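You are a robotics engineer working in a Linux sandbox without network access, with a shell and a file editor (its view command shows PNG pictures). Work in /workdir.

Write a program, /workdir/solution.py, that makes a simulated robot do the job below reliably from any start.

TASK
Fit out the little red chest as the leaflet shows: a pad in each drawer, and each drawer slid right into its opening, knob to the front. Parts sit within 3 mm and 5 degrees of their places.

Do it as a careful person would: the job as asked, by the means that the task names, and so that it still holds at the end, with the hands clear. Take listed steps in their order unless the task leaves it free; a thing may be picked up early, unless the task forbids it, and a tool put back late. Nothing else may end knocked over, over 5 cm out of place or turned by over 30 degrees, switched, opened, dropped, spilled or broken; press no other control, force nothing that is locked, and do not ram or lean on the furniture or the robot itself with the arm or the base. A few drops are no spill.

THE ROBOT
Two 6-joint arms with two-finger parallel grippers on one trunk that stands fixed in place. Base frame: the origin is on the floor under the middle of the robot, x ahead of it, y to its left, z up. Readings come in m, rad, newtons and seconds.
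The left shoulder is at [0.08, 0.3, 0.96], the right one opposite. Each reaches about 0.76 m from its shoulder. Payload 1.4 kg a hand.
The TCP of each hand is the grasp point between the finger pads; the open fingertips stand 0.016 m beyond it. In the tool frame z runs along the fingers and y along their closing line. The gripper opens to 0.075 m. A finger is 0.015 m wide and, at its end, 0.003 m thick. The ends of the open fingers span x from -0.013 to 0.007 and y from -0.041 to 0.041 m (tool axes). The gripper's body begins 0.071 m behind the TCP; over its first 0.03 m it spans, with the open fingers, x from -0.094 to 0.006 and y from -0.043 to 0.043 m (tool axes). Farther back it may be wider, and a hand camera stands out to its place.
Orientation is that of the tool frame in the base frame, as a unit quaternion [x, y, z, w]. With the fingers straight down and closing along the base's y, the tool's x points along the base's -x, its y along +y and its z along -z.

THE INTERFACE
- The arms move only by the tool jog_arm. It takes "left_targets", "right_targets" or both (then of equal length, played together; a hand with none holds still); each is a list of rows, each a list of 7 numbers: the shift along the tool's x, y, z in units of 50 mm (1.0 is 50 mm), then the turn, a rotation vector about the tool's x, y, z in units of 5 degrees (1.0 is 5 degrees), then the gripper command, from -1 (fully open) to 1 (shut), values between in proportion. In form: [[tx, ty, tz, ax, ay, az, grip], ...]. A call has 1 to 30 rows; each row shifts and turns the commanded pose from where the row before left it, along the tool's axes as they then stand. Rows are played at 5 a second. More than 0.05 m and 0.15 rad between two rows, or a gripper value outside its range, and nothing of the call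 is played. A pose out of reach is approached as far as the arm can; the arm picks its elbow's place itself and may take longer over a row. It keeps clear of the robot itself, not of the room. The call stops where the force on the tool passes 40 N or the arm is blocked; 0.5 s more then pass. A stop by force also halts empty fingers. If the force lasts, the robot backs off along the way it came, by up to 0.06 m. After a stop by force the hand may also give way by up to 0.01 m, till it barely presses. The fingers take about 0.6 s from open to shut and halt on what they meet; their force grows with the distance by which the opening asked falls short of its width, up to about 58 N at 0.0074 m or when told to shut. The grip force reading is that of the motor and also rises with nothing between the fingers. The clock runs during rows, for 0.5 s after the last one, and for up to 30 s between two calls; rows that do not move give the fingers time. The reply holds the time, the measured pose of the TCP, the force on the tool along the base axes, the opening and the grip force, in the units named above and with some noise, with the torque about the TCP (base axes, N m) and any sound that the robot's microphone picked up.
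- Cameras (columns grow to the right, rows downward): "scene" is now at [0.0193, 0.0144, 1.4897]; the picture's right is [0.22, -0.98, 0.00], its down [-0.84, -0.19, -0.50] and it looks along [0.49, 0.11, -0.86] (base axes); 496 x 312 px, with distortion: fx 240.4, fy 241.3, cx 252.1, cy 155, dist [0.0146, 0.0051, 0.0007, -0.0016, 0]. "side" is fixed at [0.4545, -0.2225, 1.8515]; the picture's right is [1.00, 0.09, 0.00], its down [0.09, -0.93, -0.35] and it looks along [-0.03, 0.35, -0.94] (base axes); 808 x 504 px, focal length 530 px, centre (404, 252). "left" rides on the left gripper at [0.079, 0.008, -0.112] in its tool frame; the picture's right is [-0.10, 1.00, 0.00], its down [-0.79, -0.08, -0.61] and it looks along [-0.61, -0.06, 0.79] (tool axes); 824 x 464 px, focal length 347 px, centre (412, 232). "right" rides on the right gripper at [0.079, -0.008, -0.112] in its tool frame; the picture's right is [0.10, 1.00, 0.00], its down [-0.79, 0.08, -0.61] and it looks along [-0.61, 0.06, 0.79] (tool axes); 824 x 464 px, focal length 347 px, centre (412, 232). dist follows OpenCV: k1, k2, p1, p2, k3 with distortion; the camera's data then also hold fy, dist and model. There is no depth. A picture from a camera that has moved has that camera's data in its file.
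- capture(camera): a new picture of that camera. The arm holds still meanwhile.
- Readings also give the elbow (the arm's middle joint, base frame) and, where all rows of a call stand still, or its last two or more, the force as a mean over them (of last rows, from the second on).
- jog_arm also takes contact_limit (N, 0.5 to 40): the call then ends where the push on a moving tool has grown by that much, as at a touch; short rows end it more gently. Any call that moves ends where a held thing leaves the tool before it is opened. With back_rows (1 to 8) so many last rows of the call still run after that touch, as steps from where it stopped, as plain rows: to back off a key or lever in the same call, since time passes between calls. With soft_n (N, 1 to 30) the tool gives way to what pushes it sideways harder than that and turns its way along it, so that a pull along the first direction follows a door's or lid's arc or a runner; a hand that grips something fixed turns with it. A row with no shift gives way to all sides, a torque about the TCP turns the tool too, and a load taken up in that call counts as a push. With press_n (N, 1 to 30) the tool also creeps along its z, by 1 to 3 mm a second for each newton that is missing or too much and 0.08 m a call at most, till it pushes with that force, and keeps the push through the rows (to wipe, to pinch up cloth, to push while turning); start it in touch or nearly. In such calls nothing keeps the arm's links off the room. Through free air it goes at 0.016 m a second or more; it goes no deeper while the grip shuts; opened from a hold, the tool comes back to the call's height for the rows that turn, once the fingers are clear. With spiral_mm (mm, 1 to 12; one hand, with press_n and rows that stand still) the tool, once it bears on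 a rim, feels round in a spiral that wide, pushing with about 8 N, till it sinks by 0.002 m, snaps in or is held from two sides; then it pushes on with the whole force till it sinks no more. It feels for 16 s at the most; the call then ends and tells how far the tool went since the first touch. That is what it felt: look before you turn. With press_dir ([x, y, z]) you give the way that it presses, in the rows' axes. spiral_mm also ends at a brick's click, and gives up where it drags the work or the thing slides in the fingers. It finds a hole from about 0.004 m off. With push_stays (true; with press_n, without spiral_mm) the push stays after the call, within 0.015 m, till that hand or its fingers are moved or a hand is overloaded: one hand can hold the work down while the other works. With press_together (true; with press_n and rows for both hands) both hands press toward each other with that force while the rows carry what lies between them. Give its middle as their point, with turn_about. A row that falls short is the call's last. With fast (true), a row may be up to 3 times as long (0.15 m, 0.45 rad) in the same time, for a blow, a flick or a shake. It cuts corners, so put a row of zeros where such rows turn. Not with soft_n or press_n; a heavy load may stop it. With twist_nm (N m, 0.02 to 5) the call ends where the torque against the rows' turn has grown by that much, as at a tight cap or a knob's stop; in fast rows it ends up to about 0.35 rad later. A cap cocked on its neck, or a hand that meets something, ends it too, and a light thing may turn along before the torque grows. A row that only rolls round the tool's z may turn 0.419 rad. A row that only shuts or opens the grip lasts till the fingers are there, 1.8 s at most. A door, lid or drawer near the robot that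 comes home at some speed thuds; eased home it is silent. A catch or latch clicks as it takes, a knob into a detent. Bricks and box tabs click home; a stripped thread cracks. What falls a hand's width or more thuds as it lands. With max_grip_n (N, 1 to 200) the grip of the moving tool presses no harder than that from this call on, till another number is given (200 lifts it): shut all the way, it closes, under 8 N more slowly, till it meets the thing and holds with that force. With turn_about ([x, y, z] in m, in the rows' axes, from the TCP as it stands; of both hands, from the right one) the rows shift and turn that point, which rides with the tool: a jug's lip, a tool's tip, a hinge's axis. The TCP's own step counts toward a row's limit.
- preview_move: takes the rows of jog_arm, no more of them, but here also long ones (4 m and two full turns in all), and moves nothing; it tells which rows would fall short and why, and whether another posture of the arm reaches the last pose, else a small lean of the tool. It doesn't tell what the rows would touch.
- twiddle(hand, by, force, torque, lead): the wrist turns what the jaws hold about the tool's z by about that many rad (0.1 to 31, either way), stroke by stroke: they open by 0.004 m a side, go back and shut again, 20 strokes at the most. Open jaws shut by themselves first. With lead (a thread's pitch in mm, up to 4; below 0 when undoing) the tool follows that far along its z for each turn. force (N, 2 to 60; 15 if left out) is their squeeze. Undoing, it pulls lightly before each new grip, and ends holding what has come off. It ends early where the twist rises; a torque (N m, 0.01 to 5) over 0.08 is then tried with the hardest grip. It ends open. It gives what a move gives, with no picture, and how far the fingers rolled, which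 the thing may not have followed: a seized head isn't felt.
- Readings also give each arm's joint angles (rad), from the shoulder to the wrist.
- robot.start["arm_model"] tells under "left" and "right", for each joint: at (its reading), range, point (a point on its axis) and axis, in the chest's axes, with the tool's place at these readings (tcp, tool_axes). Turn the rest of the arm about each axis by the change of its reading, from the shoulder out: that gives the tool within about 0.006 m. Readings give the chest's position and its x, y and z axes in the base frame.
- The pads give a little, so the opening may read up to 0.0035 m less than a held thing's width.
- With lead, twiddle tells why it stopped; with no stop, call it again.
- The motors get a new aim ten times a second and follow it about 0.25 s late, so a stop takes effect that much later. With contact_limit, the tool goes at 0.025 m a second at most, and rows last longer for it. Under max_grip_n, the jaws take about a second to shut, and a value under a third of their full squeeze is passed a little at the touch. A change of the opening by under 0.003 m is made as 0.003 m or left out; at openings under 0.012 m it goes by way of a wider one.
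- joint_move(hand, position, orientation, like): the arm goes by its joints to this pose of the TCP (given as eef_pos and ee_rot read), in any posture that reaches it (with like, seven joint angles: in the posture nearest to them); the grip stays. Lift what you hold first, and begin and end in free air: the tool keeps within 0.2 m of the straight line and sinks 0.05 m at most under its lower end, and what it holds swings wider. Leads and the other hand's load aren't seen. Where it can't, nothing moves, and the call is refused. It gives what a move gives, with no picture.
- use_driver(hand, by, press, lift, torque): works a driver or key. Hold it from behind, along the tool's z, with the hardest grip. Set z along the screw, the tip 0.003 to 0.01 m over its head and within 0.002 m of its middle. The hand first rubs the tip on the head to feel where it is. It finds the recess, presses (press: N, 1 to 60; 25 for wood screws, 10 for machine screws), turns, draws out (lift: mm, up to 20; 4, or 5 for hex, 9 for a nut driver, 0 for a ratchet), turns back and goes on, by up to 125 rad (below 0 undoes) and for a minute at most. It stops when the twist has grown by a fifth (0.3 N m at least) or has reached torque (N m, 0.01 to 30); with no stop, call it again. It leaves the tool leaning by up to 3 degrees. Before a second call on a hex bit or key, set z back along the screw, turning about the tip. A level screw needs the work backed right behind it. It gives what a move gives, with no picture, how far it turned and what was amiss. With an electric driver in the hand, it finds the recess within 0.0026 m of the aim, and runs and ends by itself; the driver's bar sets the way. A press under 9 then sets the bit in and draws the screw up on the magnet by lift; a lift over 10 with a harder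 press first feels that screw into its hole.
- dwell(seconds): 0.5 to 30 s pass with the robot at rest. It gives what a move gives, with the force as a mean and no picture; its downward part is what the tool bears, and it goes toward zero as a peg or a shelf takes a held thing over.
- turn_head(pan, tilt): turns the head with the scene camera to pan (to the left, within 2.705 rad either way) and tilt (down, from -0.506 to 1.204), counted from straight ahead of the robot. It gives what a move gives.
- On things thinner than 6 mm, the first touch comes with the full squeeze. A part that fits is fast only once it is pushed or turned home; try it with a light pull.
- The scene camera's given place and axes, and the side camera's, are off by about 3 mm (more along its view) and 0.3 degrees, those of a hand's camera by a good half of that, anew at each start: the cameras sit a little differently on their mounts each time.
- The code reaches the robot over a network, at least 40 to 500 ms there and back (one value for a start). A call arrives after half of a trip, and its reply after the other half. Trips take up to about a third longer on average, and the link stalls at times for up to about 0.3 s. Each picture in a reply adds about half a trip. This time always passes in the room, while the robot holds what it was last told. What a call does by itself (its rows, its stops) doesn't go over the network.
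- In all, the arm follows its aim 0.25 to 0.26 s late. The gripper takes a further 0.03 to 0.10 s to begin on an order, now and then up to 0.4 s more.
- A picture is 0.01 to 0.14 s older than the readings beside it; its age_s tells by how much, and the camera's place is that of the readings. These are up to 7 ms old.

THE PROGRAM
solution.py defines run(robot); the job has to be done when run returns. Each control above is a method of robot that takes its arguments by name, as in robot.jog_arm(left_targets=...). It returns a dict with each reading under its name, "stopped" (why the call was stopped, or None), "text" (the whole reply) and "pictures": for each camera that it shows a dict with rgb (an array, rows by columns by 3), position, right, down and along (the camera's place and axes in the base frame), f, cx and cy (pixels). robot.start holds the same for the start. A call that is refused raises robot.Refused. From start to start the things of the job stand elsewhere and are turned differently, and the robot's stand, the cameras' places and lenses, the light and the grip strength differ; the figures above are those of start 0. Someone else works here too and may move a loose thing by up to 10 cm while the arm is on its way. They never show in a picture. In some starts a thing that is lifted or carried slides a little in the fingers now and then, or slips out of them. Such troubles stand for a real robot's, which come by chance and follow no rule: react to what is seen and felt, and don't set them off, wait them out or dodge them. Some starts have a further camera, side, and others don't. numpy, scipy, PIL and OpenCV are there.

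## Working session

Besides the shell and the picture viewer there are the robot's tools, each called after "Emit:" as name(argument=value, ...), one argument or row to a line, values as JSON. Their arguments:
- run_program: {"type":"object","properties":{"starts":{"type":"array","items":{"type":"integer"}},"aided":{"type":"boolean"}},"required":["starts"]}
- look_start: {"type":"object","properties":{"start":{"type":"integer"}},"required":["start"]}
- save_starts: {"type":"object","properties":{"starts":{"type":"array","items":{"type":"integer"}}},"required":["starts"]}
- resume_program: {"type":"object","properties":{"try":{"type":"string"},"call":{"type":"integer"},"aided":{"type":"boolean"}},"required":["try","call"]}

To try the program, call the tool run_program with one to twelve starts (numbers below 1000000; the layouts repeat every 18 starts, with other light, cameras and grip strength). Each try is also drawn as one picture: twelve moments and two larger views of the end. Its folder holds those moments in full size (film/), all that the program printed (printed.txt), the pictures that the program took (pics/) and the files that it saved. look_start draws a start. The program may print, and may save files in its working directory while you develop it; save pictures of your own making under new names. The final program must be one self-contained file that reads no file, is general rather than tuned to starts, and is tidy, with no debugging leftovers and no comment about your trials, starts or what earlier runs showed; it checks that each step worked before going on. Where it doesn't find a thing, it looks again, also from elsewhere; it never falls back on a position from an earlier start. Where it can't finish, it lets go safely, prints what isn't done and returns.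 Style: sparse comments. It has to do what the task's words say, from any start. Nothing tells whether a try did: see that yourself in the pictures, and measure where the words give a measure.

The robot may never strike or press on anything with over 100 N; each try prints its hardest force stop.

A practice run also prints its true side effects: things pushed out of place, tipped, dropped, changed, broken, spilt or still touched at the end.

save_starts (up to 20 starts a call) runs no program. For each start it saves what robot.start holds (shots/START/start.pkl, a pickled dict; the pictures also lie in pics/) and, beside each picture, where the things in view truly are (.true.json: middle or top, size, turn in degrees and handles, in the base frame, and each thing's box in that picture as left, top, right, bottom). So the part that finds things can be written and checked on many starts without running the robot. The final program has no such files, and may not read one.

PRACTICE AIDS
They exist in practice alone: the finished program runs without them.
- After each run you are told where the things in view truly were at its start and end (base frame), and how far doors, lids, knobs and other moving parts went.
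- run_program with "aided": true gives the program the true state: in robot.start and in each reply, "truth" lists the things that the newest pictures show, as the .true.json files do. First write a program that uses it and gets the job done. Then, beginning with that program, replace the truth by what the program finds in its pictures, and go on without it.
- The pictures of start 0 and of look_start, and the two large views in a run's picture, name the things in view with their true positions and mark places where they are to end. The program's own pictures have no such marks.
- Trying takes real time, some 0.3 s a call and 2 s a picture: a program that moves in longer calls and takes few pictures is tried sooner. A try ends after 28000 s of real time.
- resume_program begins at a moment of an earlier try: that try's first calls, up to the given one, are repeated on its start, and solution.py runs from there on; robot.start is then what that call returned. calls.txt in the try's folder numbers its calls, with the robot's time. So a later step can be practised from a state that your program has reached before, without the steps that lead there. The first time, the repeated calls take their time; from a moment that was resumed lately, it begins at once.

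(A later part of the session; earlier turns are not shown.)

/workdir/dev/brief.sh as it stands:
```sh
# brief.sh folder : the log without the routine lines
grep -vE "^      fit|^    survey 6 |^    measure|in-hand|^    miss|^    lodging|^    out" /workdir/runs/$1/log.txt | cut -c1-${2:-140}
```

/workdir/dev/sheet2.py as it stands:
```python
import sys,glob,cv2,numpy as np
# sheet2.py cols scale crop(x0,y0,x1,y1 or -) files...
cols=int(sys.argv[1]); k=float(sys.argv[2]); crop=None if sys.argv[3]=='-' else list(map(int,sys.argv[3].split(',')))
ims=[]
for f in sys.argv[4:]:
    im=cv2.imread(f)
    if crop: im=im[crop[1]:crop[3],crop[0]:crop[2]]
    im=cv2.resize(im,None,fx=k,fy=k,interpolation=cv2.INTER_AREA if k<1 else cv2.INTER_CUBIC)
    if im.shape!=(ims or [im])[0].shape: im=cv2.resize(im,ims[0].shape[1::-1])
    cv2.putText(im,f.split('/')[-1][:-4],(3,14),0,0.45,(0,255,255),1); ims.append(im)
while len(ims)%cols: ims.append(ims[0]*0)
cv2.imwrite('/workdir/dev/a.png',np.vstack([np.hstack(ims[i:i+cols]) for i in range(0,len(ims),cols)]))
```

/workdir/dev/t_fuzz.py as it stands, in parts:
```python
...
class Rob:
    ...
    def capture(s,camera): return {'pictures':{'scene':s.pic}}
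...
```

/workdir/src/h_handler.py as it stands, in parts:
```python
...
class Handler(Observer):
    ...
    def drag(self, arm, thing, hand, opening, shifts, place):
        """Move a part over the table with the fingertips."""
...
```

Emit:
run_program(
  starts=[270,272,275,276,278,280,281,282,283,284,285,287],
  aided=true,
)

```text
start 270: the program ran to its end; ended at 1312 s after 580 calls; force stops 0; side effects: none; picture: runs/031_start270/film.png
truly, at the start (base frame, m): drawer chest case middle [0.367, 0.091, 0.785], turned 116.0 degrees; card drawer middle [0.541, -0.147, 0.755], turned -27.0 degrees; brooch pad middle [0.445, 0.388, 0.751], turned -74.0 degrees; card drawer middle [0.435, 0.227, 0.755], turned -39.0 degrees; brooch pad middle [0.686, -0.018, 0.751], turned -12.0 degrees; card drawer middle [0.498, -0.015, 0.755], turned -42.0 degrees; ring pad middle [0.408, 0.479, 0.751], turned -33.0 degrees; card drawer middle [0.223, 0.267, 0.755], turned -82.0 degrees; ring pad middle [0.61, 0.102, 0.751], turned -67.0 degrees
truly, at the end (base frame, m): drawer chest case middle [0.383, 0.06, 0.785], turned -165.0 degrees; card drawer middle [0.41, 0.077, 0.775], turned -165.0 degrees; brooch pad middle [0.411, 0.069, 0.774], turned -165.0 degrees; card drawer middle [0.432, 0.366, 0.755], turned -84.0 degrees; brooch pad middle [0.723, -0.09, 0.751], turned 0.0 degrees; card drawer middle [0.498, -0.015, 0.755], turned -42.0 degrees; ring pad middle [0.408, 0.479, 0.751], turned -33.0 degrees; card drawer middle [0.247, 0.276, 0.755], turned -83.0 degrees; ring pad middle [0.616, 0.192, 0.751], turned -46.0 degrees
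truly, parts that move: glue warmer heat switch turns from -7 (shut) to 7 (open) degrees: -7 at the start, -7 to -7 on the way, -7 at the end
into the yellow drawer
Looking again: no way to get a pad into the yellow drawer
Looking again: no way to get a pad into the yellow drawer
Looking again: no way to get a pad into the yellow drawer
Looking again: no way to get a pad into the yellow drawer
Looking again: no way to get a pad into the yellow drawer
Looking again: no way to get a pad into the yellow drawer
Looking again: no way to get a pad into the yellow drawer
Looking again: no way to get a pad into the yellow drawer
Looking again: no way to get a pad into the yellow drawer
Looking again: no way to get a pad into the yellow drawer
Looking again: no way to get a pad into the yellow drawer
Looking again: no way to get a pad into the yellow drawer
Looking again: no way to get a pad into the yellow drawer
Looking again: no way to get a pad into the yellow drawer
Looking again: no way to get a pad into the yellow drawer
Looking again: no way to get a pad into the yellow drawer
Looking again: no way to get a pad into the yellow drawer
Looking again: no way to get a pad into the yellow drawer
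Looking again: no way to get a pad into the yellow drawer
Looking again: no way to get a pad into the yellow drawer
Looking again: no way to get a pad into the yellow drawer
Looking again: no way to get a pad into the yellow drawer
Looking again: no way to get a pad into the yellow drawer
Looking again: no way to get a pad into the yellow drawer
Looking again: no way to get a pad into the yellow drawer
Looking again: no way to get a pad into the yellow drawer
Looking again: no way to get a pad into the yellow drawer
Looking again: no way to get a pad into the yellow drawer
Looking again: no way to get a pad into the yellow drawer
Looking again: no way to get a pad into the yellow drawer
Looking again: no way to get a pad into the yellow drawer
Looking again: no way to get a pad into the yellow drawer
Looking again: no way to get a pad into the yellow drawer
Looking again: no way to get a pad into the yellow drawer
Looking again: no way to get a pad into the yellow drawer
Looking again: no way to get a pad into the yellow drawer
Looking again: no way to get a pad into the yellow drawer
Not done: no pad is seated in the yellow drawer; the yellow drawer isn't home in its opening; no pad is seated in the pink drawer; the pink drawer isn't home in its opening; no pad is seated in the purple drawer; the purple drawer isn't home in its opening
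CHECK 4 drawers: 290.4 mm 123 deg tilt 0; 4 pads: 413.2 mm 61 deg tilt 0;

start 272: the program ran to its end; ended at 901 s after 424 calls; force stops 0; side effects: none; picture: runs/031_start272/film.png
truly, at the start (base frame, m): drawer chest case middle [0.528, 0.085, 0.785], turned -23.0 degrees; card drawer middle [0.438, -0.277, 0.755], turned -83.0 degrees; brooch pad middle [0.533, 0.228, 0.751], turned -82.0 degrees; card drawer middle [0.376, 0.216, 0.755], turned -92.0 degrees; brooch pad middle [0.615, -0.275, 0.751], turned -90.0 degrees; card drawer middle [0.435, -0.107, 0.755], turned -66.0 degrees; ring pad middle [0.526, 0.332, 0.751], turned -97.0 degrees; card drawer middle [0.389, 0.299, 0.755], turned 97.0 degrees; ring pad middle [0.567, -0.177, 0.751], turned -88.0 degrees; movement cover middle [0.485, -0.45, 0.756], turned 0.0 degrees
truly, at the end (base frame, m): drawer chest case middle [0.532, 0.087, 0.785], turned -21.0 degrees; card drawer middle [0.5, 0.088, 0.775], turned -21.0 degrees; brooch pad middle [0.561, 0.073, 0.774], turned -21.0 degrees; card drawer middle [0.558, 0.067, 0.775], turned -21.0 degrees; brooch pad middle [0.503, 0.095, 0.774], turned -21.0 degrees; card drawer middle [0.501, 0.088, 0.81], turned -21.0 degrees; ring pad middle [0.56, 0.073, 0.809], turned 160.0 degrees; card drawer middle [0.557, 0.067, 0.81], turned -20.0 degrees; ring pad middle [0.504, 0.095, 0.809], turned -21.0 degrees; movement cover middle [0.485, -0.45, 0.756], turned 0.0 degrees; long divider middle [0.505, -0.54, 0.761], turned 0.0 degrees; short divider middle [0.505, -0.585, 0.761], turned 0.0 degrees; divider rack middle [0.505, -0.585, 0.748], turned -90.0 degrees; parts rest middle [0.51, -0.45, 0.747], turned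 0.0 degrees; short divider middle [0.505, -0.63, 0.761], turned 0.0 degrees
Each drawer has its pad and is home
CHECK 4 drawers: 1.7 mm 1 deg tilt 0; 4 pads: 1.8 mm 1 deg tilt 0;

start 275: the program ran to its end; ended at 1209 s after 553 calls; force stops 0; side effects: none; picture: runs/031_start275/film.png
truly, at the start (base frame, m): drawer chest case middle [0.436, 0.078, 0.785], turned 71.0 degrees; card drawer middle [0.257, -0.256, 0.755], turned -39.0 degrees; brooch pad middle [0.629, -0.04, 0.751], turned -109.0 degrees; card drawer middle [0.586, 0.133, 0.755], turned -110.0 degrees; brooch pad middle [0.501, -0.309, 0.751], turned -133.0 degrees; card drawer middle [0.307, -0.105, 0.755], turned -169.0 degrees; ring pad middle [0.712, 0.014, 0.751], turned -154.0 degrees; card drawer middle [0.655, 0.213, 0.755], turned -152.0 degrees; ring pad middle [0.521, -0.146, 0.751], turned -79.0 degrees; movement cover middle [0.166, -0.378, 0.756], turned -45.0 degrees; parts rest middle [0.184, -0.396, 0.747], turned -45.0 degrees; wing knob middle [0.216, -0.428, 0.759], turned -135.0 degrees; long divider middle [0.117, -0.456, 0.761], turned -45.0 degrees
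truly, at the end (base frame, m): drawer chest case middle [0.394, 0.025, 0.785], turned 20.0 degrees; card drawer middle [0.369, 0.005, 0.775], turned 20.0 degrees; brooch pad middle [0.424, 0.032, 0.774], turned 19.0 degrees; card drawer middle [0.426, 0.025, 0.775], turned 19.0 degrees; brooch pad middle [0.366, 0.012, 0.774], turned 20.0 degrees; card drawer middle [0.369, 0.006, 0.81], turned 20.0 degrees; ring pad middle [0.423, 0.033, 0.809], turned 20.0 degrees; card drawer middle [0.426, 0.026, 0.81], turned 20.0 degrees; ring pad middle [0.366, 0.013, 0.809], turned -160.0 degrees; long divider middle [0.117, -0.456, 0.761], turned -45.0 degrees; short divider middle [0.085, -0.488, 0.761], turned -45.0 degrees; short divider middle [0.053, -0.52, 0.761], turned -45.0 degrees; divider rack middle [0.085, -0.488, 0.748], turned -135.0 degrees; wing knob middle [0.216, -0.428, 0.759], turned -135.0 degrees; movement cover middle [0.166, -0.378, 0.756], turned -45.0 degrees; parts rest middle [0.184, -0.396, 0.747], turned -45.0 degrees
Looking again: the chest part has moved
Each drawer has its pad and is home
CHECK 4 drawers: 1.6 mm 1 deg tilt 0; 4 pads: 1.7 mm 1 deg tilt 0;

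start 276: the program ran to its end; ended at 1230 s after 645 calls; force stops 0; side effects: none; picture: runs/031_start276/film.png
truly, at the start (base frame, m): drawer chest case middle [0.536, 0.078, 0.785], turned 163.0 degrees; card drawer middle [0.405, -0.243, 0.755], turned 72.0 degrees; brooch pad middle [0.529, 0.193, 0.751], turned -77.0 degrees; card drawer middle [0.402, 0.191, 0.755], turned -86.0 degrees; brooch pad middle [0.558, -0.289, 0.751], turned -63.0 degrees; card drawer middle [0.448, -0.06, 0.755], turned -101.0 degrees; ring pad middle [0.688, 0.296, 0.751], turned -112.0 degrees; card drawer middle [0.35, 0.293, 0.755], turned -107.0 degrees; ring pad middle [0.572, -0.183, 0.751], turned -100.0 degrees; movement cover middle [0.485, -0.45, 0.756], turned 0.0 degrees; long divider middle [0.505, -0.54, 0.761], turned 0.0 degrees; parts rest middle [0.51, -0.45, 0.747], turned 0.0 degrees; short divider middle [0.505, -0.585, 0.761], turned 0.0 degrees; divider rack middle [0.505, -0.585, 0.748], turned -90.0 degrees; wing knob middle [0.555, -0.45, 0.759], turned -90.0 degrees; short divider middle [0.505, -0.63, 0.761], turned 0.0 degrees
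truly, at the end (base frame, m): drawer chest case middle [0.525, 0.044, 0.785], turned -172.0 degrees; card drawer middle [0.553, 0.059, 0.775], turned -173.0 degrees; brooch pad middle [0.494, 0.042, 0.774], turned -173.0 degrees; card drawer middle [0.493, 0.049, 0.775], turned -173.0 degrees; brooch pad middle [0.555, 0.051, 0.774], turned 7.0 degrees; card drawer middle [0.553, 0.058, 0.81], turned -172.0 degrees; ring pad middle [0.494, 0.043, 0.809], turned -174.0 degrees; card drawer middle [0.493, 0.05, 0.81], turned -173.0 degrees; ring pad middle [0.554, 0.05, 0.809], turned -172.0 degrees; movement cover middle [0.485, -0.45, 0.756], turned 0.0 degrees; long divider middle [0.505, -0.54, 0.761], turned 0.0 degrees; short divider middle [0.505, -0.585, 0.761], turned 0.0 degrees; parts rest middle [0.51, -0.45, 0.747], turned 0.0 degrees; divider rack middle [0.505, -0.585, 0.748], turned -90.0 degrees; short divider middle [0.505, -0.63, 0.761], turned 0.0 degrees
Looking again: the left arm was stopped: stopped in row 13 (left hand): the held thing left the tool; the commanded pose is now the measured one
Each drawer has its pad and is home
CHECK 4 drawers: 1.7 mm 1 deg tilt 0; 4 pads: 1.3 mm 2 deg tilt 0;

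start 278: the program ran to its end; ended at 1067 s after 482 calls; force stops 0; side effects: none; picture: runs/031_start278/film.png
truly, at the start (base frame, m): drawer chest case middle [0.318, -0.173, 0.785], turned -4.0 degrees; card drawer middle [0.36, -0.399, 0.755], turned 64.0 degrees; brooch pad middle [0.451, 0.004, 0.751], turned -58.0 degrees; card drawer middle [0.3, -0.001, 0.755], turned -117.0 degrees; brooch pad middle [0.61, -0.415, 0.751], turned -63.0 degrees; card drawer middle [0.353, -0.294, 0.755], turned -90.0 degrees; ring pad middle [0.577, 0.116, 0.751], turned -74.0 degrees; card drawer middle [0.301, 0.127, 0.755], turned -96.0 degrees; ring pad middle [0.46, -0.186, 0.751], turned -131.0 degrees; movement cover middle [0.435, -0.6, 0.756], turned 0.0 degrees
truly, at the end (base frame, m): drawer chest case middle [0.316, -0.168, 0.785], turned -6.0 degrees; card drawer middle [0.285, -0.175, 0.775], turned -5.0 degrees; brooch pad middle [0.347, -0.174, 0.774], turned 174.0 degrees; card drawer middle [0.346, -0.181, 0.775], turned -6.0 degrees; brooch pad middle [0.285, -0.167, 0.774], turned 175.0 degrees; card drawer middle [0.284, -0.174, 0.81], turned -6.0 degrees; ring pad middle [0.346, -0.173, 0.809], turned 174.0 degrees; card drawer middle [0.345, -0.181, 0.81], turned -6.0 degrees; ring pad middle [0.285, -0.167, 0.809], turned -6.0 degrees; movement cover middle [0.435, -0.6, 0.756], turned 0.0 degrees; parts rest middle [0.46, -0.6, 0.747], turned 0.0 degrees; long divider middle [0.455, -0.69, 0.761], turned 0.0 degrees; wing knob middle [0.505, -0.6, 0.759], turned -90.0 degrees; short divider middle [0.455, -0.735, 0.761], turned 0.0 degrees
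Each drawer has its pad and is home
CHECK 4 drawers: 1.0 mm 1 deg tilt 0; 4 pads: 1.0 mm 1 deg tilt 0;

start 280: the program ran to its end; ended at 648 s after 300 calls; force stops 0; side effects: none; picture: runs/031_start280/film.png
truly, at the start (base frame, m): drawer chest case middle [0.506, -0.088, 0.785], turned 61.0 degrees; card drawer middle [0.295, -0.412, 0.755], turned -95.0 degrees; brooch pad middle [0.482, 0.037, 0.751], turned -82.0 degrees; card drawer middle [0.22, -0.084, 0.755], turned -7.0 degrees; brooch pad middle [0.52, -0.384, 0.751], turned -78.0 degrees; card drawer middle [0.299, -0.233, 0.755], turned 132.0 degrees; ring pad middle [0.483, 0.153, 0.751], turned -96.0 degrees; card drawer middle [0.303, 0.068, 0.755], turned -56.0 degrees; ring pad middle [0.463, -0.276, 0.751], turned -59.0 degrees
truly, at the end (base frame, m): drawer chest case middle [0.449, -0.044, 0.785], turned -3.0 degrees; card drawer middle [0.419, -0.052, 0.775], turned -3.0 degrees; brooch pad middle [0.482, 0.037, 0.751], turned -82.0 degrees; card drawer middle [0.254, -0.088, 0.755], turned 0.0 degrees; brooch pad middle [0.419, -0.044, 0.774], turned -2.0 degrees; card drawer middle [0.299, -0.233, 0.755], turned 132.0 degrees; ring pad middle [0.483, 0.153, 0.751], turned -96.0 degrees; card drawer middle [0.235, 0.116, 0.755], turned -58.0 degrees; ring pad middle [0.463, -0.276, 0.751], turned -59.0 degrees; movement cover middle [0.385, -0.6, 0.756], turned 0.0 degrees; parts rest middle [0.41, -0.6, 0.747], turned 0.0 degrees; long divider middle [0.405, -0.69, 0.761], turned 0.0 degrees; wing knob middle [0.455, -0.6, 0.759], turned -90.0 degrees; short divider middle [0.405, -0.735, 0.761], turned 0.0 degrees; divider rack middle [0.405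, -0.735, 0.748], turned -90.0 degrees; short divider middle [0.405, -0.78, 0.761], turned 0.0 degrees
in: no way to get a pad into the yellow drawer
Looking again: no way to get a pad into the yellow drawer
Looking again: no way to get a pad into the yellow drawer
Looking again: no way to get a pad into the yellow drawer
Looking again: no way to get a pad into the yellow drawer
Looking again: no way to handle the black part
Looking again: no way to get a pad into the yellow drawer
Looking again: no way to handle the black part
Looking again: no way to get a pad into the yellow drawer
Looking again: no way to handle the black part
Looking again: no way to get a pad into the yellow drawer
Looking again: no way to handle the black part
Looking again: no way to get a pad into the yellow drawer
Looking again: no way to handle the black part
Looking again: no way to get a pad into the yellow drawer
Looking again: no way to handle the black part
Looking again: no way to get a pad into the yellow drawer
Looking again: no way to handle the black part
Looking again: no way to get a pad into the yellow drawer
Looking again: no way to handle the black part
Looking again: no way to get a pad into the yellow drawer
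Looking again: no way to handle the black part
Looking again: no way to get a pad into the yellow drawer
Looking again: no way to handle the black part
Looking again: no way to get a pad into the yellow drawer
Looking again: no way to handle the black part
Looking again: no way to get a pad into the yellow drawer
Looking again: no way to handle the black part
Looking again: no way to get a pad into the yellow drawer
Looking again: no way to handle the black part
Looking again: no way to get a pad into the yellow drawer
Looking again: no way to handle the black part
Looking again: no way to get a pad into the yellow drawer
Looking again: no way to handle the black part
Looking again: no way to get a pad into the yellow drawer
Looking again: no way to handle the black part
Looking again: no way to get a pad into the yellow drawer
Looking again: no way to handle the black part
Looking again: no way to get a pad into the yellow drawer
Looking again: no way to handle the black part
Looking again: no way to get a pad into the yellow drawer
Not done: no pad is seated in the yellow drawer; the yellow drawer isn't home in its opening; no pad is seated in the pink drawer; the pink drawer isn't home in its opening; no pad is seated in the purple drawer; the purple drawer isn't home in its opening
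CHECK 4 drawers: 249.0 mm 135 deg tilt 0; 4 pads: 236.2 mm 87 deg tilt 0;

start 281: the program ran to its end; ended at 940 s after 448 calls; force stops 0; side effects: none; picture: runs/031_start281/film.png
truly, at the start (base frame, m): drawer chest case middle [0.52, 0.047, 0.785], turned -3.0 degrees; card drawer middle [0.4, -0.326, 0.755], turned -13.0 degrees; brooch pad middle [0.535, 0.174, 0.751], turned -67.0 degrees; card drawer middle [0.311, 0.115, 0.755], turned -114.0 degrees; brooch pad middle [0.631, -0.316, 0.751], turned -56.0 degrees; card drawer middle [0.305, -0.087, 0.755], turned -168.0 degrees; ring pad middle [0.536, 0.274, 0.751], turned -56.0 degrees; card drawer middle [0.373, 0.244, 0.755], turned -55.0 degrees; ring pad middle [0.473, -0.126, 0.751], turned 7.0 degrees; movement cover middle [0.435, -0.5, 0.756], turned 0.0 degrees
truly, at the end (base frame, m): drawer chest case middle [0.521, 0.048, 0.785], turned -4.0 degrees; card drawer middle [0.489, 0.041, 0.775], turned -3.0 degrees; brooch pad middle [0.551, 0.044, 0.774], turned -3.0 degrees; card drawer middle [0.551, 0.037, 0.775], turned -3.0 degrees; brooch pad middle [0.49, 0.048, 0.774], turned -3.0 degrees; card drawer middle [0.49, 0.041, 0.81], turned -3.0 degrees; ring pad middle [0.551, 0.045, 0.809], turned -3.0 degrees; card drawer middle [0.551, 0.037, 0.81], turned -3.0 degrees; ring pad middle [0.49, 0.048, 0.809], turned 177.0 degrees; movement cover middle [0.435, -0.5, 0.756], turned 0.0 degrees; parts rest middle [0.46, -0.5, 0.747], turned 0.0 degrees; long divider middle [0.455, -0.59, 0.761], turned 0.0 degrees; short divider middle [0.455, -0.635, 0.761], turned 0.0 degrees; divider rack middle [0.455, -0.635, 0.748], turned -90.0 degrees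; wing knob middle [0.505, -0.5, 0.759], turned -90.0 degrees; short divider middle [0.455, -0.68, 0.761], turned 0.0 degrees
Looking again: the teal drawer's knob is at its other end
Each drawer has its pad and is home
CHECK 4 drawers: 0.8 mm 1 deg tilt 0; 4 pads: 1.3 mm 1 deg tilt 0;

start 282: the program ran to its end; ended at 1600 s after 761 calls; force stops 0; side effects: none; picture: runs/031_start282/film.png
truly, at the start (base frame, m): drawer chest case middle [0.4, 0.041, 0.785], turned -53.0 degrees; card drawer middle [0.208, -0.135, 0.755], turned -138.0 degrees; brooch pad middle [0.629, -0.043, 0.751], turned 147.0 degrees; card drawer middle [0.524, 0.098, 0.755], turned -168.0 degrees; brooch pad middle [0.328, -0.222, 0.751], turned -70.0 degrees; card drawer middle [0.516, -0.123, 0.755], turned -141.0 degrees; ring pad middle [0.742, 0.042, 0.751], turned -119.0 degrees; card drawer middle [0.65, 0.219, 0.755], turned -163.0 degrees; ring pad middle [0.379, -0.118, 0.751], turned -149.0 degrees; movement cover middle [0.166, -0.378, 0.756], turned -45.0 degrees; parts rest middle [0.184, -0.396, 0.747], turned -45.0 degrees; wing knob middle [0.216, -0.428, 0.759], turned -135.0 degrees
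truly, at the end (base frame, m): drawer chest case middle [0.43, 0.069, 0.785], turned -31.0 degrees; card drawer middle [0.399, 0.077, 0.775], turned -31.0 degrees; brooch pad middle [0.456, 0.052, 0.774], turned -31.0 degrees; card drawer middle [0.452, 0.045, 0.775], turned -31.0 degrees; brooch pad middle [0.404, 0.083, 0.774], turned -31.0 degrees; card drawer middle [0.399, 0.077, 0.81], turned -31.0 degrees; ring pad middle [0.456, 0.052, 0.809], turned -30.0 degrees; card drawer middle [0.452, 0.045, 0.81], turned -30.0 degrees; ring pad middle [0.403, 0.083, 0.809], turned 150.0 degrees; long divider middle [0.117, -0.456, 0.761], turned -45.0 degrees; short divider middle [0.085, -0.488, 0.761], turned -45.0 degrees; short divider middle [0.053, -0.52, 0.761], turned -45.0 degrees; wing knob middle [0.216, -0.428, 0.759], turned -135.0 degrees; divider rack middle [0.085, -0.488, 0.748], turned -135.0 degrees; movement cover middle [0.166, -0.378, 0.756], turned -45.0 degrees; parts rest middle [0.184, -0.396, 0.747], turned -45.0 degrees
Looking again: out of the left arm's reach
Each drawer has its pad and is home
CHECK 4 drawers: 0.7 mm 1 deg tilt 0; 4 pads: 1.4 mm 1 deg tilt 0;

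start 283: the program ran to its end; ended at 853 s after 431 calls; force stops 0; side effects: none; picture: runs/031_start283/film.png
truly, at the start (base frame, m): drawer chest case middle [0.547, 0.065, 0.785], turned -98.0 degrees; card drawer middle [0.442, -0.248, 0.755], turned -92.0 degrees; brooch pad middle [0.529, 0.199, 0.751], turned 84.0 degrees; card drawer middle [0.37, 0.176, 0.755], turned -90.0 degrees; brooch pad middle [0.578, -0.286, 0.751], turned -64.0 degrees; card drawer middle [0.375, -0.101, 0.755], turned -142.0 degrees; ring pad middle [0.55, 0.339, 0.751], turned -70.0 degrees; card drawer middle [0.403, 0.303, 0.755], turned 48.0 degrees; ring pad middle [0.503, -0.094, 0.751], turned -104.0 degrees
truly, at the end (base frame, m): drawer chest case middle [0.556, 0.058, 0.785], turned -92.0 degrees; card drawer middle [0.547, 0.089, 0.775], turned -92.0 degrees; brooch pad middle [0.551, 0.027, 0.774], turned 87.0 degrees; card drawer middle [0.545, 0.027, 0.775], turned -93.0 degrees; brooch pad middle [0.554, 0.089, 0.774], turned -92.0 degrees; card drawer middle [0.547, 0.089, 0.81], turned -93.0 degrees; ring pad middle [0.552, 0.028, 0.809], turned 89.0 degrees; card drawer middle [0.545, 0.028, 0.81], turned -92.0 degrees; ring pad middle [0.555, 0.088, 0.809], turned -93.0 degrees; movement cover middle [0.485, -0.45, 0.756], turned 0.0 degrees; long divider middle [0.505, -0.54, 0.761], turned 0.0 degrees; short divider middle [0.505, -0.585, 0.761], turned 0.0 degrees; parts rest middle [0.51, -0.45, 0.747], turned 0.0 degrees; divider rack middle [0.505, -0.585, 0.748], turned -90.0 degrees; short divider middle [0.505, -0.63, 0.761], turned 0.0 degrees
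Looking again: the pink drawer missed its opening
Each drawer has its pad and is home
CHECK 4 drawers: 0.8 mm 1 deg tilt 0; 4 pads: 2.0 mm 1 deg tilt 0;

start 284: the program ran to its end; ended at 868 s after 418 calls; force stops 0; side effects: none; picture: runs/031_start284/film.png
truly, at the start (base frame, m): drawer chest case middle [0.515, -0.066, 0.785], turned -1.0 degrees; card drawer middle [0.389, -0.372, 0.755], turned -30.0 degrees; brooch pad middle [0.549, 0.04, 0.751], turned -115.0 degrees; card drawer middle [0.358, 0.024, 0.755], turned -66.0 degrees; brooch pad middle [0.446, -0.244, 0.751], turned -86.0 degrees; card drawer middle [0.332, -0.124, 0.755], turned -110.0 degrees; ring pad middle [0.515, 0.14, 0.751], turned -93.0 degrees; card drawer middle [0.368, 0.17, 0.755], turned -43.0 degrees; ring pad middle [0.568, -0.173, 0.751], turned -80.0 degrees
truly, at the end (base frame, m): drawer chest case middle [0.515, -0.06, 0.785], turned -4.0 degrees; card drawer middle [0.484, -0.068, 0.775], turned -3.0 degrees; brooch pad middle [0.545, -0.064, 0.774], turned -4.0 degrees; card drawer middle [0.545, -0.071, 0.775], turned -4.0 degrees; brooch pad middle [0.485, -0.06, 0.774], turned -3.0 degrees; card drawer middle [0.484, -0.067, 0.81], turned -4.0 degrees; ring pad middle [0.545, -0.065, 0.809], turned -4.0 degrees; card drawer middle [0.545, -0.072, 0.81], turned -4.0 degrees; ring pad middle [0.484, -0.059, 0.809], turned -4.0 degrees; movement cover middle [0.485, -0.55, 0.756], turned 0.0 degrees; parts rest middle [0.51, -0.55, 0.747], turned 0.0 degrees; long divider middle [0.505, -0.64, 0.761], turned 0.0 degrees
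Each drawer has its pad and is home
CHECK 4 drawers: 0.7 mm 1 deg tilt 0; 4 pads: 1.0 mm 1 deg tilt 0;

start 285: the program ran to its end; ended at 1034 s after 499 calls; force stops 0; side effects: none; picture: runs/031_start285/film.png
truly, at the start (base frame, m): drawer chest case middle [0.532, 0.065, 0.785], turned -156.0 degrees; card drawer middle [0.445, -0.244, 0.755], turned -101.0 degrees; brooch pad middle [0.557, 0.201, 0.751], turned -79.0 degrees; card drawer middle [0.345, 0.124, 0.755], turned -125.0 degrees; brooch pad middle [0.579, -0.234, 0.751], turned -94.0 degrees; card drawer middle [0.352, -0.124, 0.755], turned -109.0 degrees; ring pad middle [0.55, 0.294, 0.751], turned -69.0 degrees; card drawer middle [0.391, 0.266, 0.755], turned 176.0 degrees; ring pad middle [0.502, -0.153, 0.751], turned -97.0 degrees; movement cover middle [0.485, -0.45, 0.756], turned 0.0 degrees; long divider middle [0.505, -0.54, 0.761], turned 0.0 degrees; parts rest middle [0.51, -0.45, 0.747], turned 0.0 degrees; short divider middle [0.505, -0.585, 0.761], turned 0.0 degrees; wing knob middle [0.555, -0.45, 0.759], turned -90.0 degrees; divider rack middle [0.505, -0.585, 0.748], turned -90.0 degrees; short divider middle [0.505, -0.63, 0.761], turned 0.0 degrees
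truly, at the end (base frame, m): drawer chest case middle [0.461, 0.035, 0.785], turned -157.0 degrees; card drawer middle [0.486, 0.056, 0.775], turned -157.0 degrees; brooch pad middle [0.432, 0.025, 0.774], turned -158.0 degrees; card drawer middle [0.429, 0.032, 0.775], turned -157.0 degrees; brooch pad middle [0.489, 0.049, 0.774], turned -157.0 degrees; card drawer middle [0.485, 0.056, 0.81], turned -157.0 degrees; ring pad middle [0.431, 0.024, 0.809], turned 23.0 degrees; card drawer middle [0.429, 0.031, 0.81], turned -157.0 degrees; ring pad middle [0.487, 0.049, 0.809], turned -156.0 degrees; movement cover middle [0.485, -0.45, 0.756], turned 0.0 degrees; long divider middle [0.505, -0.54, 0.761], turned 0.0 degrees; short divider middle [0.505, -0.585, 0.761], turned 0.0 degrees; parts rest middle [0.51, -0.45, 0.747], turned 0.0 degrees; divider rack middle [0.505, -0.585, 0.748], turned -90.0 degrees; short divider middle [0.505, -0.63, 0.761], turned 0.0 degrees
Looking again: the teal drawer's knob is at its other end
Looking again: the teal drawer missed its opening
Looking again: the purple drawer's knob is at its other end
Each drawer has its pad and is home
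CHECK 4 drawers: 0.9 mm 0 deg tilt 0; 4 pads: 1.5 mm 1 deg tilt 0;

start 287: the program ran to its end; ended at 921 s after 417 calls; force stops 0; side effects: none; picture: runs/031_start287/film.png
truly, at the start (base frame, m): drawer chest case middle [0.385, -0.261, 0.785], turned -80.0 degrees; card drawer middle [0.397, -0.568, 0.755], turned -85.0 degrees; brooch pad middle [0.529, -0.178, 0.751], turned -73.0 degrees; card drawer middle [0.364, -0.142, 0.755], turned -88.0 degrees; brooch pad middle [0.557, -0.554, 0.751], turned -96.0 degrees; card drawer middle [0.349, -0.419, 0.755], turned -73.0 degrees; ring pad middle [0.668, -0.026, 0.751], turned -91.0 degrees; card drawer middle [0.383, 0.032, 0.755], turned -110.0 degrees; ring pad middle [0.549, -0.366, 0.751], turned -61.0 degrees; movement cover middle [0.485, -0.75, 0.756], turned 0.0 degrees
truly, at the end (base frame, m): drawer chest case middle [0.482, -0.244, 0.785], turned -125.0 degrees; card drawer middle [0.492, -0.213, 0.775], turned -125.0 degrees; brooch pad middle [0.462, -0.268, 0.774], turned -125.0 degrees; card drawer middle [0.457, -0.264, 0.775], turned -125.0 degrees; brooch pad middle [0.499, -0.217, 0.774], turned -125.0 degrees; card drawer middle [0.492, -0.213, 0.81], turned -125.0 degrees; ring pad middle [0.463, -0.268, 0.809], turned -125.0 degrees; card drawer middle [0.457, -0.264, 0.81], turned -125.0 degrees; ring pad middle [0.498, -0.217, 0.809], turned -125.0 degrees
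Each drawer has its pad and is home
CHECK 4 drawers: 0.7 mm 0 deg tilt 0; 4 pads: 1.2 mm 0 deg tilt 0;
```

```bash
cd /workdir/dev; grep -vE "^      fit|in-hand|^    miss|^    lodging|^    out" ../runs/031_start270/log.txt | cut -c1-150 | head -120
```

```text
cwd /workdir/runs/031_start270 [[0.367, 0.091, 0.785]]
    survey 6 chest None > (370,95,117) | chest(367,91,116 z45)
    survey 6 teal None > (548,-137,-26) | drawer(544,-140,-27 z15)
    survey 6 yellow None > (443,234,-39) | drawer(440,233,-39 z15)
    survey 6 pink None > (506,-8,-42) | drawer(503,-9,-42 z15)
    survey 6 purple None > (230,268,-83) | drawer(230,268,-82 z15)
    survey 6 black None > (449,392,108) | brooch(445,388,-74 z11)
    survey 6 black None > (691,-16,-10) | brooch(686,-18,-12 z11)
    survey 6 cream None > (615,104,113) | ring(610,102,-67 z11)
    survey 6 cream None > (412,484,147) | ring(408,479,-33 z11)
   6 find_front 
    measure 9 chest [0.77 0.77 0.77] (370,95,117) > (371,94,117) | chest(367,91,116 z45)
    contrast 0.13804927 24 20
  14 drag right black (691,-16,-10)>(664,-58,-10) pinch lean 0.9
    measure 18 black [0.76 0.76 0.16] (691,-16,-10) > (690,-18,-12) | brooch(686,-18,-12 z11)
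    survey 31 black (664,-58,-10) > (715,-18,-14) | brooch(710,-20,-15 z11)
  31 drag left black (715,-18,-14)>(709,-45,-14)  lean 0.9
    measure 39 black [0.79 0.79 0.23] (715,-18,-14) > (716,-19,-15) | brooch(710,-20,-15 z11)
      play 46 13 lag [-10.  -6. -19.] at [723.  19. 772.] q3 0.42
      play 47 2 lag [-10.  -6. -19.] at [723.  19. 772.] q3 0.42
    survey 55 black (709,-45,-14) > (716,-37,-11) | brooch(711,-40,-12 z11)
  55 pick left cream (615,104,113) g10
    measure 60 cream [0.51 0.51 0.16 0.51 0.51] (615,104,113) > (617,107,113) | ring(610,102,-67 z11)
  68 put left (587,232,127)
  78 drag left black (716,-37,-11)>(698,-85,-31)  lean 1.1
    measure 83 black [0.78 0.78 0.38] (716,-37,-11) > (716,-40,-11) | brooch(711,-40,-12 z11)
    survey 97 black (698,-85,-31) > (722,-66,-7) | brooch(716,-68,-6 z11)
  97 pick left black (449,392,108) g7
    measure 100 black [0.79 0.79 0.24] (449,392,108) > (448,393,107) | brooch(445,388,-74 z11)
 110 put left (352,274,133)
 120 pick right black (351,274,133) g10
    measure 125 black [0.75 0.75 0.1 ] (351,274,133) > (351,275,133) | brooch(347,270,-47 z11)
 133 fill right teal (548,-137,-26)
    measure 138 teal [0.82 0.82 0.34] (548,-137,-26) > (549,-140,-27) | drawer(544,-140,-27 z15)
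    measure 147 teal [0.82 0.82 0.25] (549,-140,-27) > (551,-135,-27) | drawer(547,-134,-27 z15) brooch(547,-134,-27 z14)
 151 drag left purple (230,268,-83)>(305,276,-83)  lean 0.2
    measure 155 purple [0.76 0.76 0.33] (230,268,-83) > (232,268,-82) | drawer(230,268,-82 z15)
      play 162 30 lag [67.  4. -6.] at [258. 286. 760.] q3 2.37
      play 163 2 lag [67.  4. -6.] at [259. 286. 760.] q3 2.37
   !! drag the left arm was stopped: it fell short
    survey 169 purple (305,276,-83) > (255,277,-84) | drawer(254,277,-83 z15)
 169 pick left yellow (443,234,-39) g5
    measure 172 yellow [0.77 0.77 0.29] (443,234,-39) > (442,235,-39) | drawer(440,233,-39 z15)
 179 put left (451,308,-55)
 189 push left (371,94,117) stroke 11 x2 hand 0 > (412,140,159)
    measure 192 chest [0.79 0.79 0.79] (371,94,117) > (371,92,116) | chest(367,91,116 z45)
 204 drag left cream (586,232,127)>(599,219,144)  lean 0.3
    measure 207 cream [0.61 0.61 0.07 0.61 0.61] (586,232,127) > (584,228,127) | ring(578,225,-54 z11)
    survey 219 cream (599,219,144) > (599,214,134) | ring(594,210,-47 z11)
 219 drag left cream (599,214,134)>(619,194,134)  lean 0.5
    measure 223 cream [0.53 0.52 0.09 0.52 0.53] (599,214,134) > (600,214,133) | ring(594,210,-47 z11)
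 237 push left (413,138,158) stroke 5 x1 hand 0 > (407,107,179)
    measure 240 chest [0.72 0.72 0.72] (413,138,158) > (417,139,159) | chest(413,139,158 z45)
 250 pick left yellow (455,308,-55) g0
    measure 253 yellow [0.82 0.82 0.31] (455,308,-55) > (456,309,-55) | drawer(452,303,-55 z15)
 259 put left (446,373,-83)
 269 pick right teal (551,-135,-27) g0
    measure 272 teal [0.87 0.87 0.34] (551,-135,-27) > (550,-133,-27) | drawer(547,-134,-27 z15) brooch(547,-134,-27 z14)
 278 put right (551,-110,-127)
 291 pick left teal (551,-112,-127) g0
    measure 296 teal [0.85 0.85 0.33] (551,-112,-127) > (548,-109,-127) | drawer(543,-109,-127 z15) brooch(543,-109,-127 z14)
 304 slide left cell 0 side 0 (411,108,180)
    measure 310 chest [0.77 0.77 0.37] (411,108,180) > (409,104,180) | chest(406,101,179 z45)
 337 poke left cell 0 style 0
    measure 345 chest [0.65 0.65 0.64 0.65 0.65] (411,101,179) > (410,102,179) | chest(407,101,178 z45) drawer(440,144,179 z35) brooch(440,143,179 z34
    measure 353 chest [0.74 0.74 0.26] (410,102,179) > (410,101,179) | chest(407,99,178 z45) drawer(438,100,178 z35) brooch(438,99,178 z34)
 358 poke left cell 0 style 0
    measure 366 chest [0.74 0.74 0.74] (410,101,179) > (410,101,178) | chest(407,99,178 z45) drawer(438,100,178 z35) brooch(438,99,178 z34)
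    measure 374 chest [0.74 0.74 0.32] (410,101,178) > (410,100,178) | chest(407,97,177 z45) drawer(438,98,177 z35) brooch(438,97,177 z34)
 389 push right (410,100,178) stroke 9 x1 hand 1 > (411,140,178)
    measure 394 chest [0.7  0.71 0.5 ] (410,100,178) > (410,100,177) | chest(407,97,177 z45) drawer(438,98,177 z35) brooch(438,97,177 z34)
 415 push right (412,140,177) stroke 8 x1 hand 17 > (447,143,-167)
    measure 419 chest [0.8  0.8  0.58] (412,140,177) > (412,142,177) | chest(410,140,176 z45) drawer(440,140,176 z35) brooch(440,139,176 z34)
    survey 430 chest (447,145,-167) > (449,140,-172) | chest(444,139,-173 z45)
 440 push left (449,140,-172) stroke 0 x1 hand 39H > (409,135,-172)
    measure 443 chest [0.81 0.81 0.2 ] (449,140,-172) > (449,142,-172) | chest(444,139,-173 z45) drawer(474,145,-173 z35) brooch(474,144,-173 z34)
      play 448 19 lag [-17.   0.  -8.] at [477. 147. 834.] q3 1.95
 464 push left (409,137,-172) stroke 3 x1 hand 44H > (415,97,-172)
    measure 468 chest [0.82 0.82 0.2 ] (409,137,-172) > (409,137,-172) | chest(402,132,-173 z45) drawer(432,138,-173 z35) brooch(432,137,-173 z34)
    survey 478 chest (414,97,-172) > (417,82,-168) | chest(413,80,-168 z45)
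 488 push left (417,82,-168) stroke 0 x1 hand 39H > (378,74,-168)
    measure 491 chest [0.67 0.67 0.67] (417,82,-168) > (418,82,-167) | chest(413,80,-168 z45) drawer(443,89,-168 z35) brooch(443,88,-168 z34)
      play 495 21 lag [-17.   1.  -8.] at [446.  87. 833.] q3 1.94
 509 drag left black (722,-66,-7)>(715,-122,-7)  lean 1.1
    measure 513 black [0.84 0.84 0.39] (722,-66,-7) > (722,-65,-5) | brooch(716,-68,-6 z11)
    survey 528 black (715,-122,-7) > (729,-88,-1) | brooch(723,-90,0 z11)
 538 push left (379,74,-167) stroke 8 x1 hand 23 > (412,86,-152)
    measure 543 chest [0.62 0.62 0.17 0.62 0.62] (379,74,-167) > (376,72,-169) | chest(371,70,-169 z45) drawer(400,78,-169 z35) brooch(400,77,-169 z34
    survey 554 chest (410,84,-153) > (416,75,-147) | chest(412,72,-147 z45)
 564 push left (416,75,-147) stroke 1 x1 hand 33 > (384,60,-163)
    measure 567 chest [0.72 0.72 0.34] (416,75,-147) > (418,75,-147) | chest(412,72,-147 z45) drawer(437,90,-147 z35) brooch(437,89,-147 z34)
end calls 579 clock 1310.2 real 1776
```

```bash
cd /workdir/dev; bash brief.sh 031_start280 | head -70; python sheet2.py 2 1.6 - $(ls ../runs/031_start270/pics/*scene.png | tail -1) $(ls ../runs/031_start280/pics/*scene.png | tail -1)
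```

```text
cwd /workdir/runs/031_start280 [[0.506, -0.088, 0.785]]
    survey 8 chest None > (502,-87,61) | chest(506,-88,61 z45)
    survey 8 teal None > (296,-412,-95) | drawer(302,-413,-95 z15)
    survey 8 yellow None > (218,-76,-8) | drawer(221,-77,-7 z15)
    survey 8 pink None > (288,-237,131) | drawer(293,-238,132 z15)
    survey 8 purple None > (302,70,-56) | drawer(309,72,-56 z15)
    survey 8 black None > (476,37,99) | brooch(482,37,-82 z11)
    survey 8 black None > (514,-383,102) | brooch(520,-384,-78 z11)
    survey 8 cream None > (477,155,84) | ring(483,153,-96 z11)
    survey 8 cream None > (457,-274,121) | ring(463,-276,-59 z11)
   8 find_front 
    contrast 0.22917724 24 20
  16 pick right black (514,-383,102) g9
  27 fill right teal (296,-412,-95)
  40 drag left yellow (218,-76,-8)>(242,-58,-8)  lean 0.4
    survey 62 yellow (242,-58,-8) > (235,-67,-0) | drawer(240,-67,-1 z15)
    survey 62 purple (302,70,-56) > (233,116,-56) | drawer(241,120,-58 z15)
  62 drag right yellow (235,-67,-0)>(256,-89,-0)  lean 0.2
    survey 81 yellow (256,-89,-0) > (248,-80,0) | drawer(254,-80,0 z15)
  81 push left (500,-86,60) stroke 6 x1 hand 20 > (480,-121,60)
  96 push right (485,-121,61) stroke 3 x1 hand 35H > (450,-101,61)
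    survey 108 chest (450,-99,60) > (442,-95,63) | chest(446,-95,63 z45)
 108 push left (442,-95,63) stroke 10 x1 hand 1 > (467,-114,42)
 123 push right (466,-114,42) stroke 4 x2 hand 23 > (444,-56,-0)
    survey 136 chest (448,-58,-1) > (442,-55,-0) | chest(448,-55,0 z45)
 136 pick right teal (300,-412,-94) g5
 145 put right (308,-404,-33)
    survey 155 teal (308,-403,-33) > (314,-405,-33) | drawer(318,-405,-34 z15) brooch(318,-404,-34 z14)
 155 pick right teal (314,-405,-33) g0
 166 slide right cell 0 side 0 (442,-55,-0)
 185 poke right cell 0 style 0
 204 poke right cell 0 style 0
    survey 277 purple (233,116,-56) > (234,118,-58) | drawer(241,120,-58 z15)
end calls 299 clock 647.1 real 1087
```

View /workdir/dev/a.png

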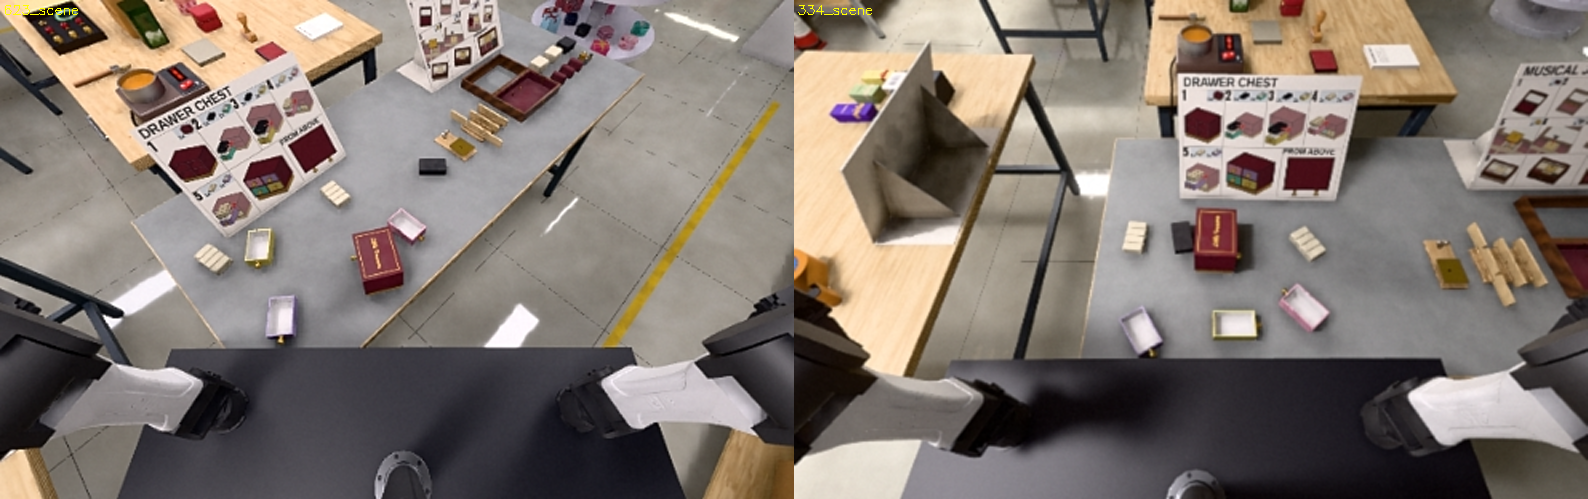

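```bash
cd /workdir/dev; sed -n '13,32p' ../runs/031_start270/calls.txt | tr '\n' ';'; echo; cat x_pull.py | head -40; cp ../solution.py /tmp/stub.py; cat > ../solution.py <<'EOF'
def run(robot):
    r=robot.dwell(seconds=0.5)
    print({k:r[k] for k in r if k.startswith('right_')})
    for c in ('right','scene'): robot.capture(camera=c)
EOF
grep -h -A3 "drag.*pinch" ../runs/0[23][0189]_*/log.txt | grep -c "drag.*pinch"
```

```text
13 40.5 s turn_head;14 40.8 s capture;15 42.4 s jog_arm;16 49.4 s jog_arm;17 51.4 s jog_arm;18 51.7 s capture;19 54.8 s jog_arm;20 56.4 s jog_arm;21 58.2 s jog_arm;22 63.8 s jog_arm;23 68.8 s jog_arm;24 70.5 s jog_arm;25 73.0 s jog_arm;26 75.0 s jog_arm;27 81.9 s jog_arm;28 82.9 s jog_arm;29 83.9 s joint_move;30 85.2 s turn_head;31 85.5 s capture;32 92.2 s jog_arm;
from harness import *
def run(robot):
    spy=Spy(robot); f=Fitter(spy); w=f.world; c=w.chest
    for arm in f.arms: f.park(arm)
    f.survey()
    def true(): return spy.near(c.T,0.15)
    for mode,depth in (('top',0.006),('top',0.014),('hook',0.0),('hook',0.0)):
      try:
        arm=min(f.arms,key=lambda a:np.linalg.norm(a.base-c.T[:3,3])); arm.grip(SHUT)
        yaw=np.arctan2(*(c.T[:3,3]-arm.base)[1::-1])
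        f.inspect(arm,c,pose(p=c.T[:3,3])@rz(yaw)@shift(-0.09,0,0.07)@tool(0,0.3))
        faces=[(c.T@rz(k*np.pi/2),(0.0635,0.047)[k%2]) for k in range(4)]
        F,d=max(faces,key=lambda x:x[0][:2,0]@(np.cos(yaw),np.sin(yaw)))
        log(mode,depth,arm.name,xy(c.T),'before',true())
        if mode=='top':
            start=F@shift(d-0.015,0,0.092)@pointing(0,0.6,0); move=pose(p=-0.055*F[:3,0])
            f.reach(arm,raised(start,0.035)); arm.line([raised(start,0.01)],SLOW); arm.line([raised(start,-depth)],CREEP,False)
            log('  down',vec(inv(F)@arm.pose@inv(TIP)),spy.last[arm.name+'_force'])
            arm.line([move@raised(start,-depth)],2*CREEP,False)
        else:
            start=F@shift(d+0.022,0,0.091-0.016)@pointing(0,0.6,0); move=pose(p=-0.055*F[:3,0])
            f.reach(arm,raised(start,0.05)); arm.line([start],SLOW)
            log('  down',vec(inv(F)@arm.pose@inv(TIP)),spy.last[arm.name+'_force'])
            arm.line([move@start],2*CREEP,False)
        log('  end',vec(inv(F)@arm.pose@inv(TIP)),spy.last[arm.name+'_force'])
        arm.look(); log('  during',true())
        arm.line([pose(p=0.01*F[:3,0])@raised(arm.pose,0.025)],CREEP,False); f.withdraw(arm,0.05)
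      except Trouble as e: log('!!',e)
      c.lose(); f.free_hand(); f.survey()
66
```

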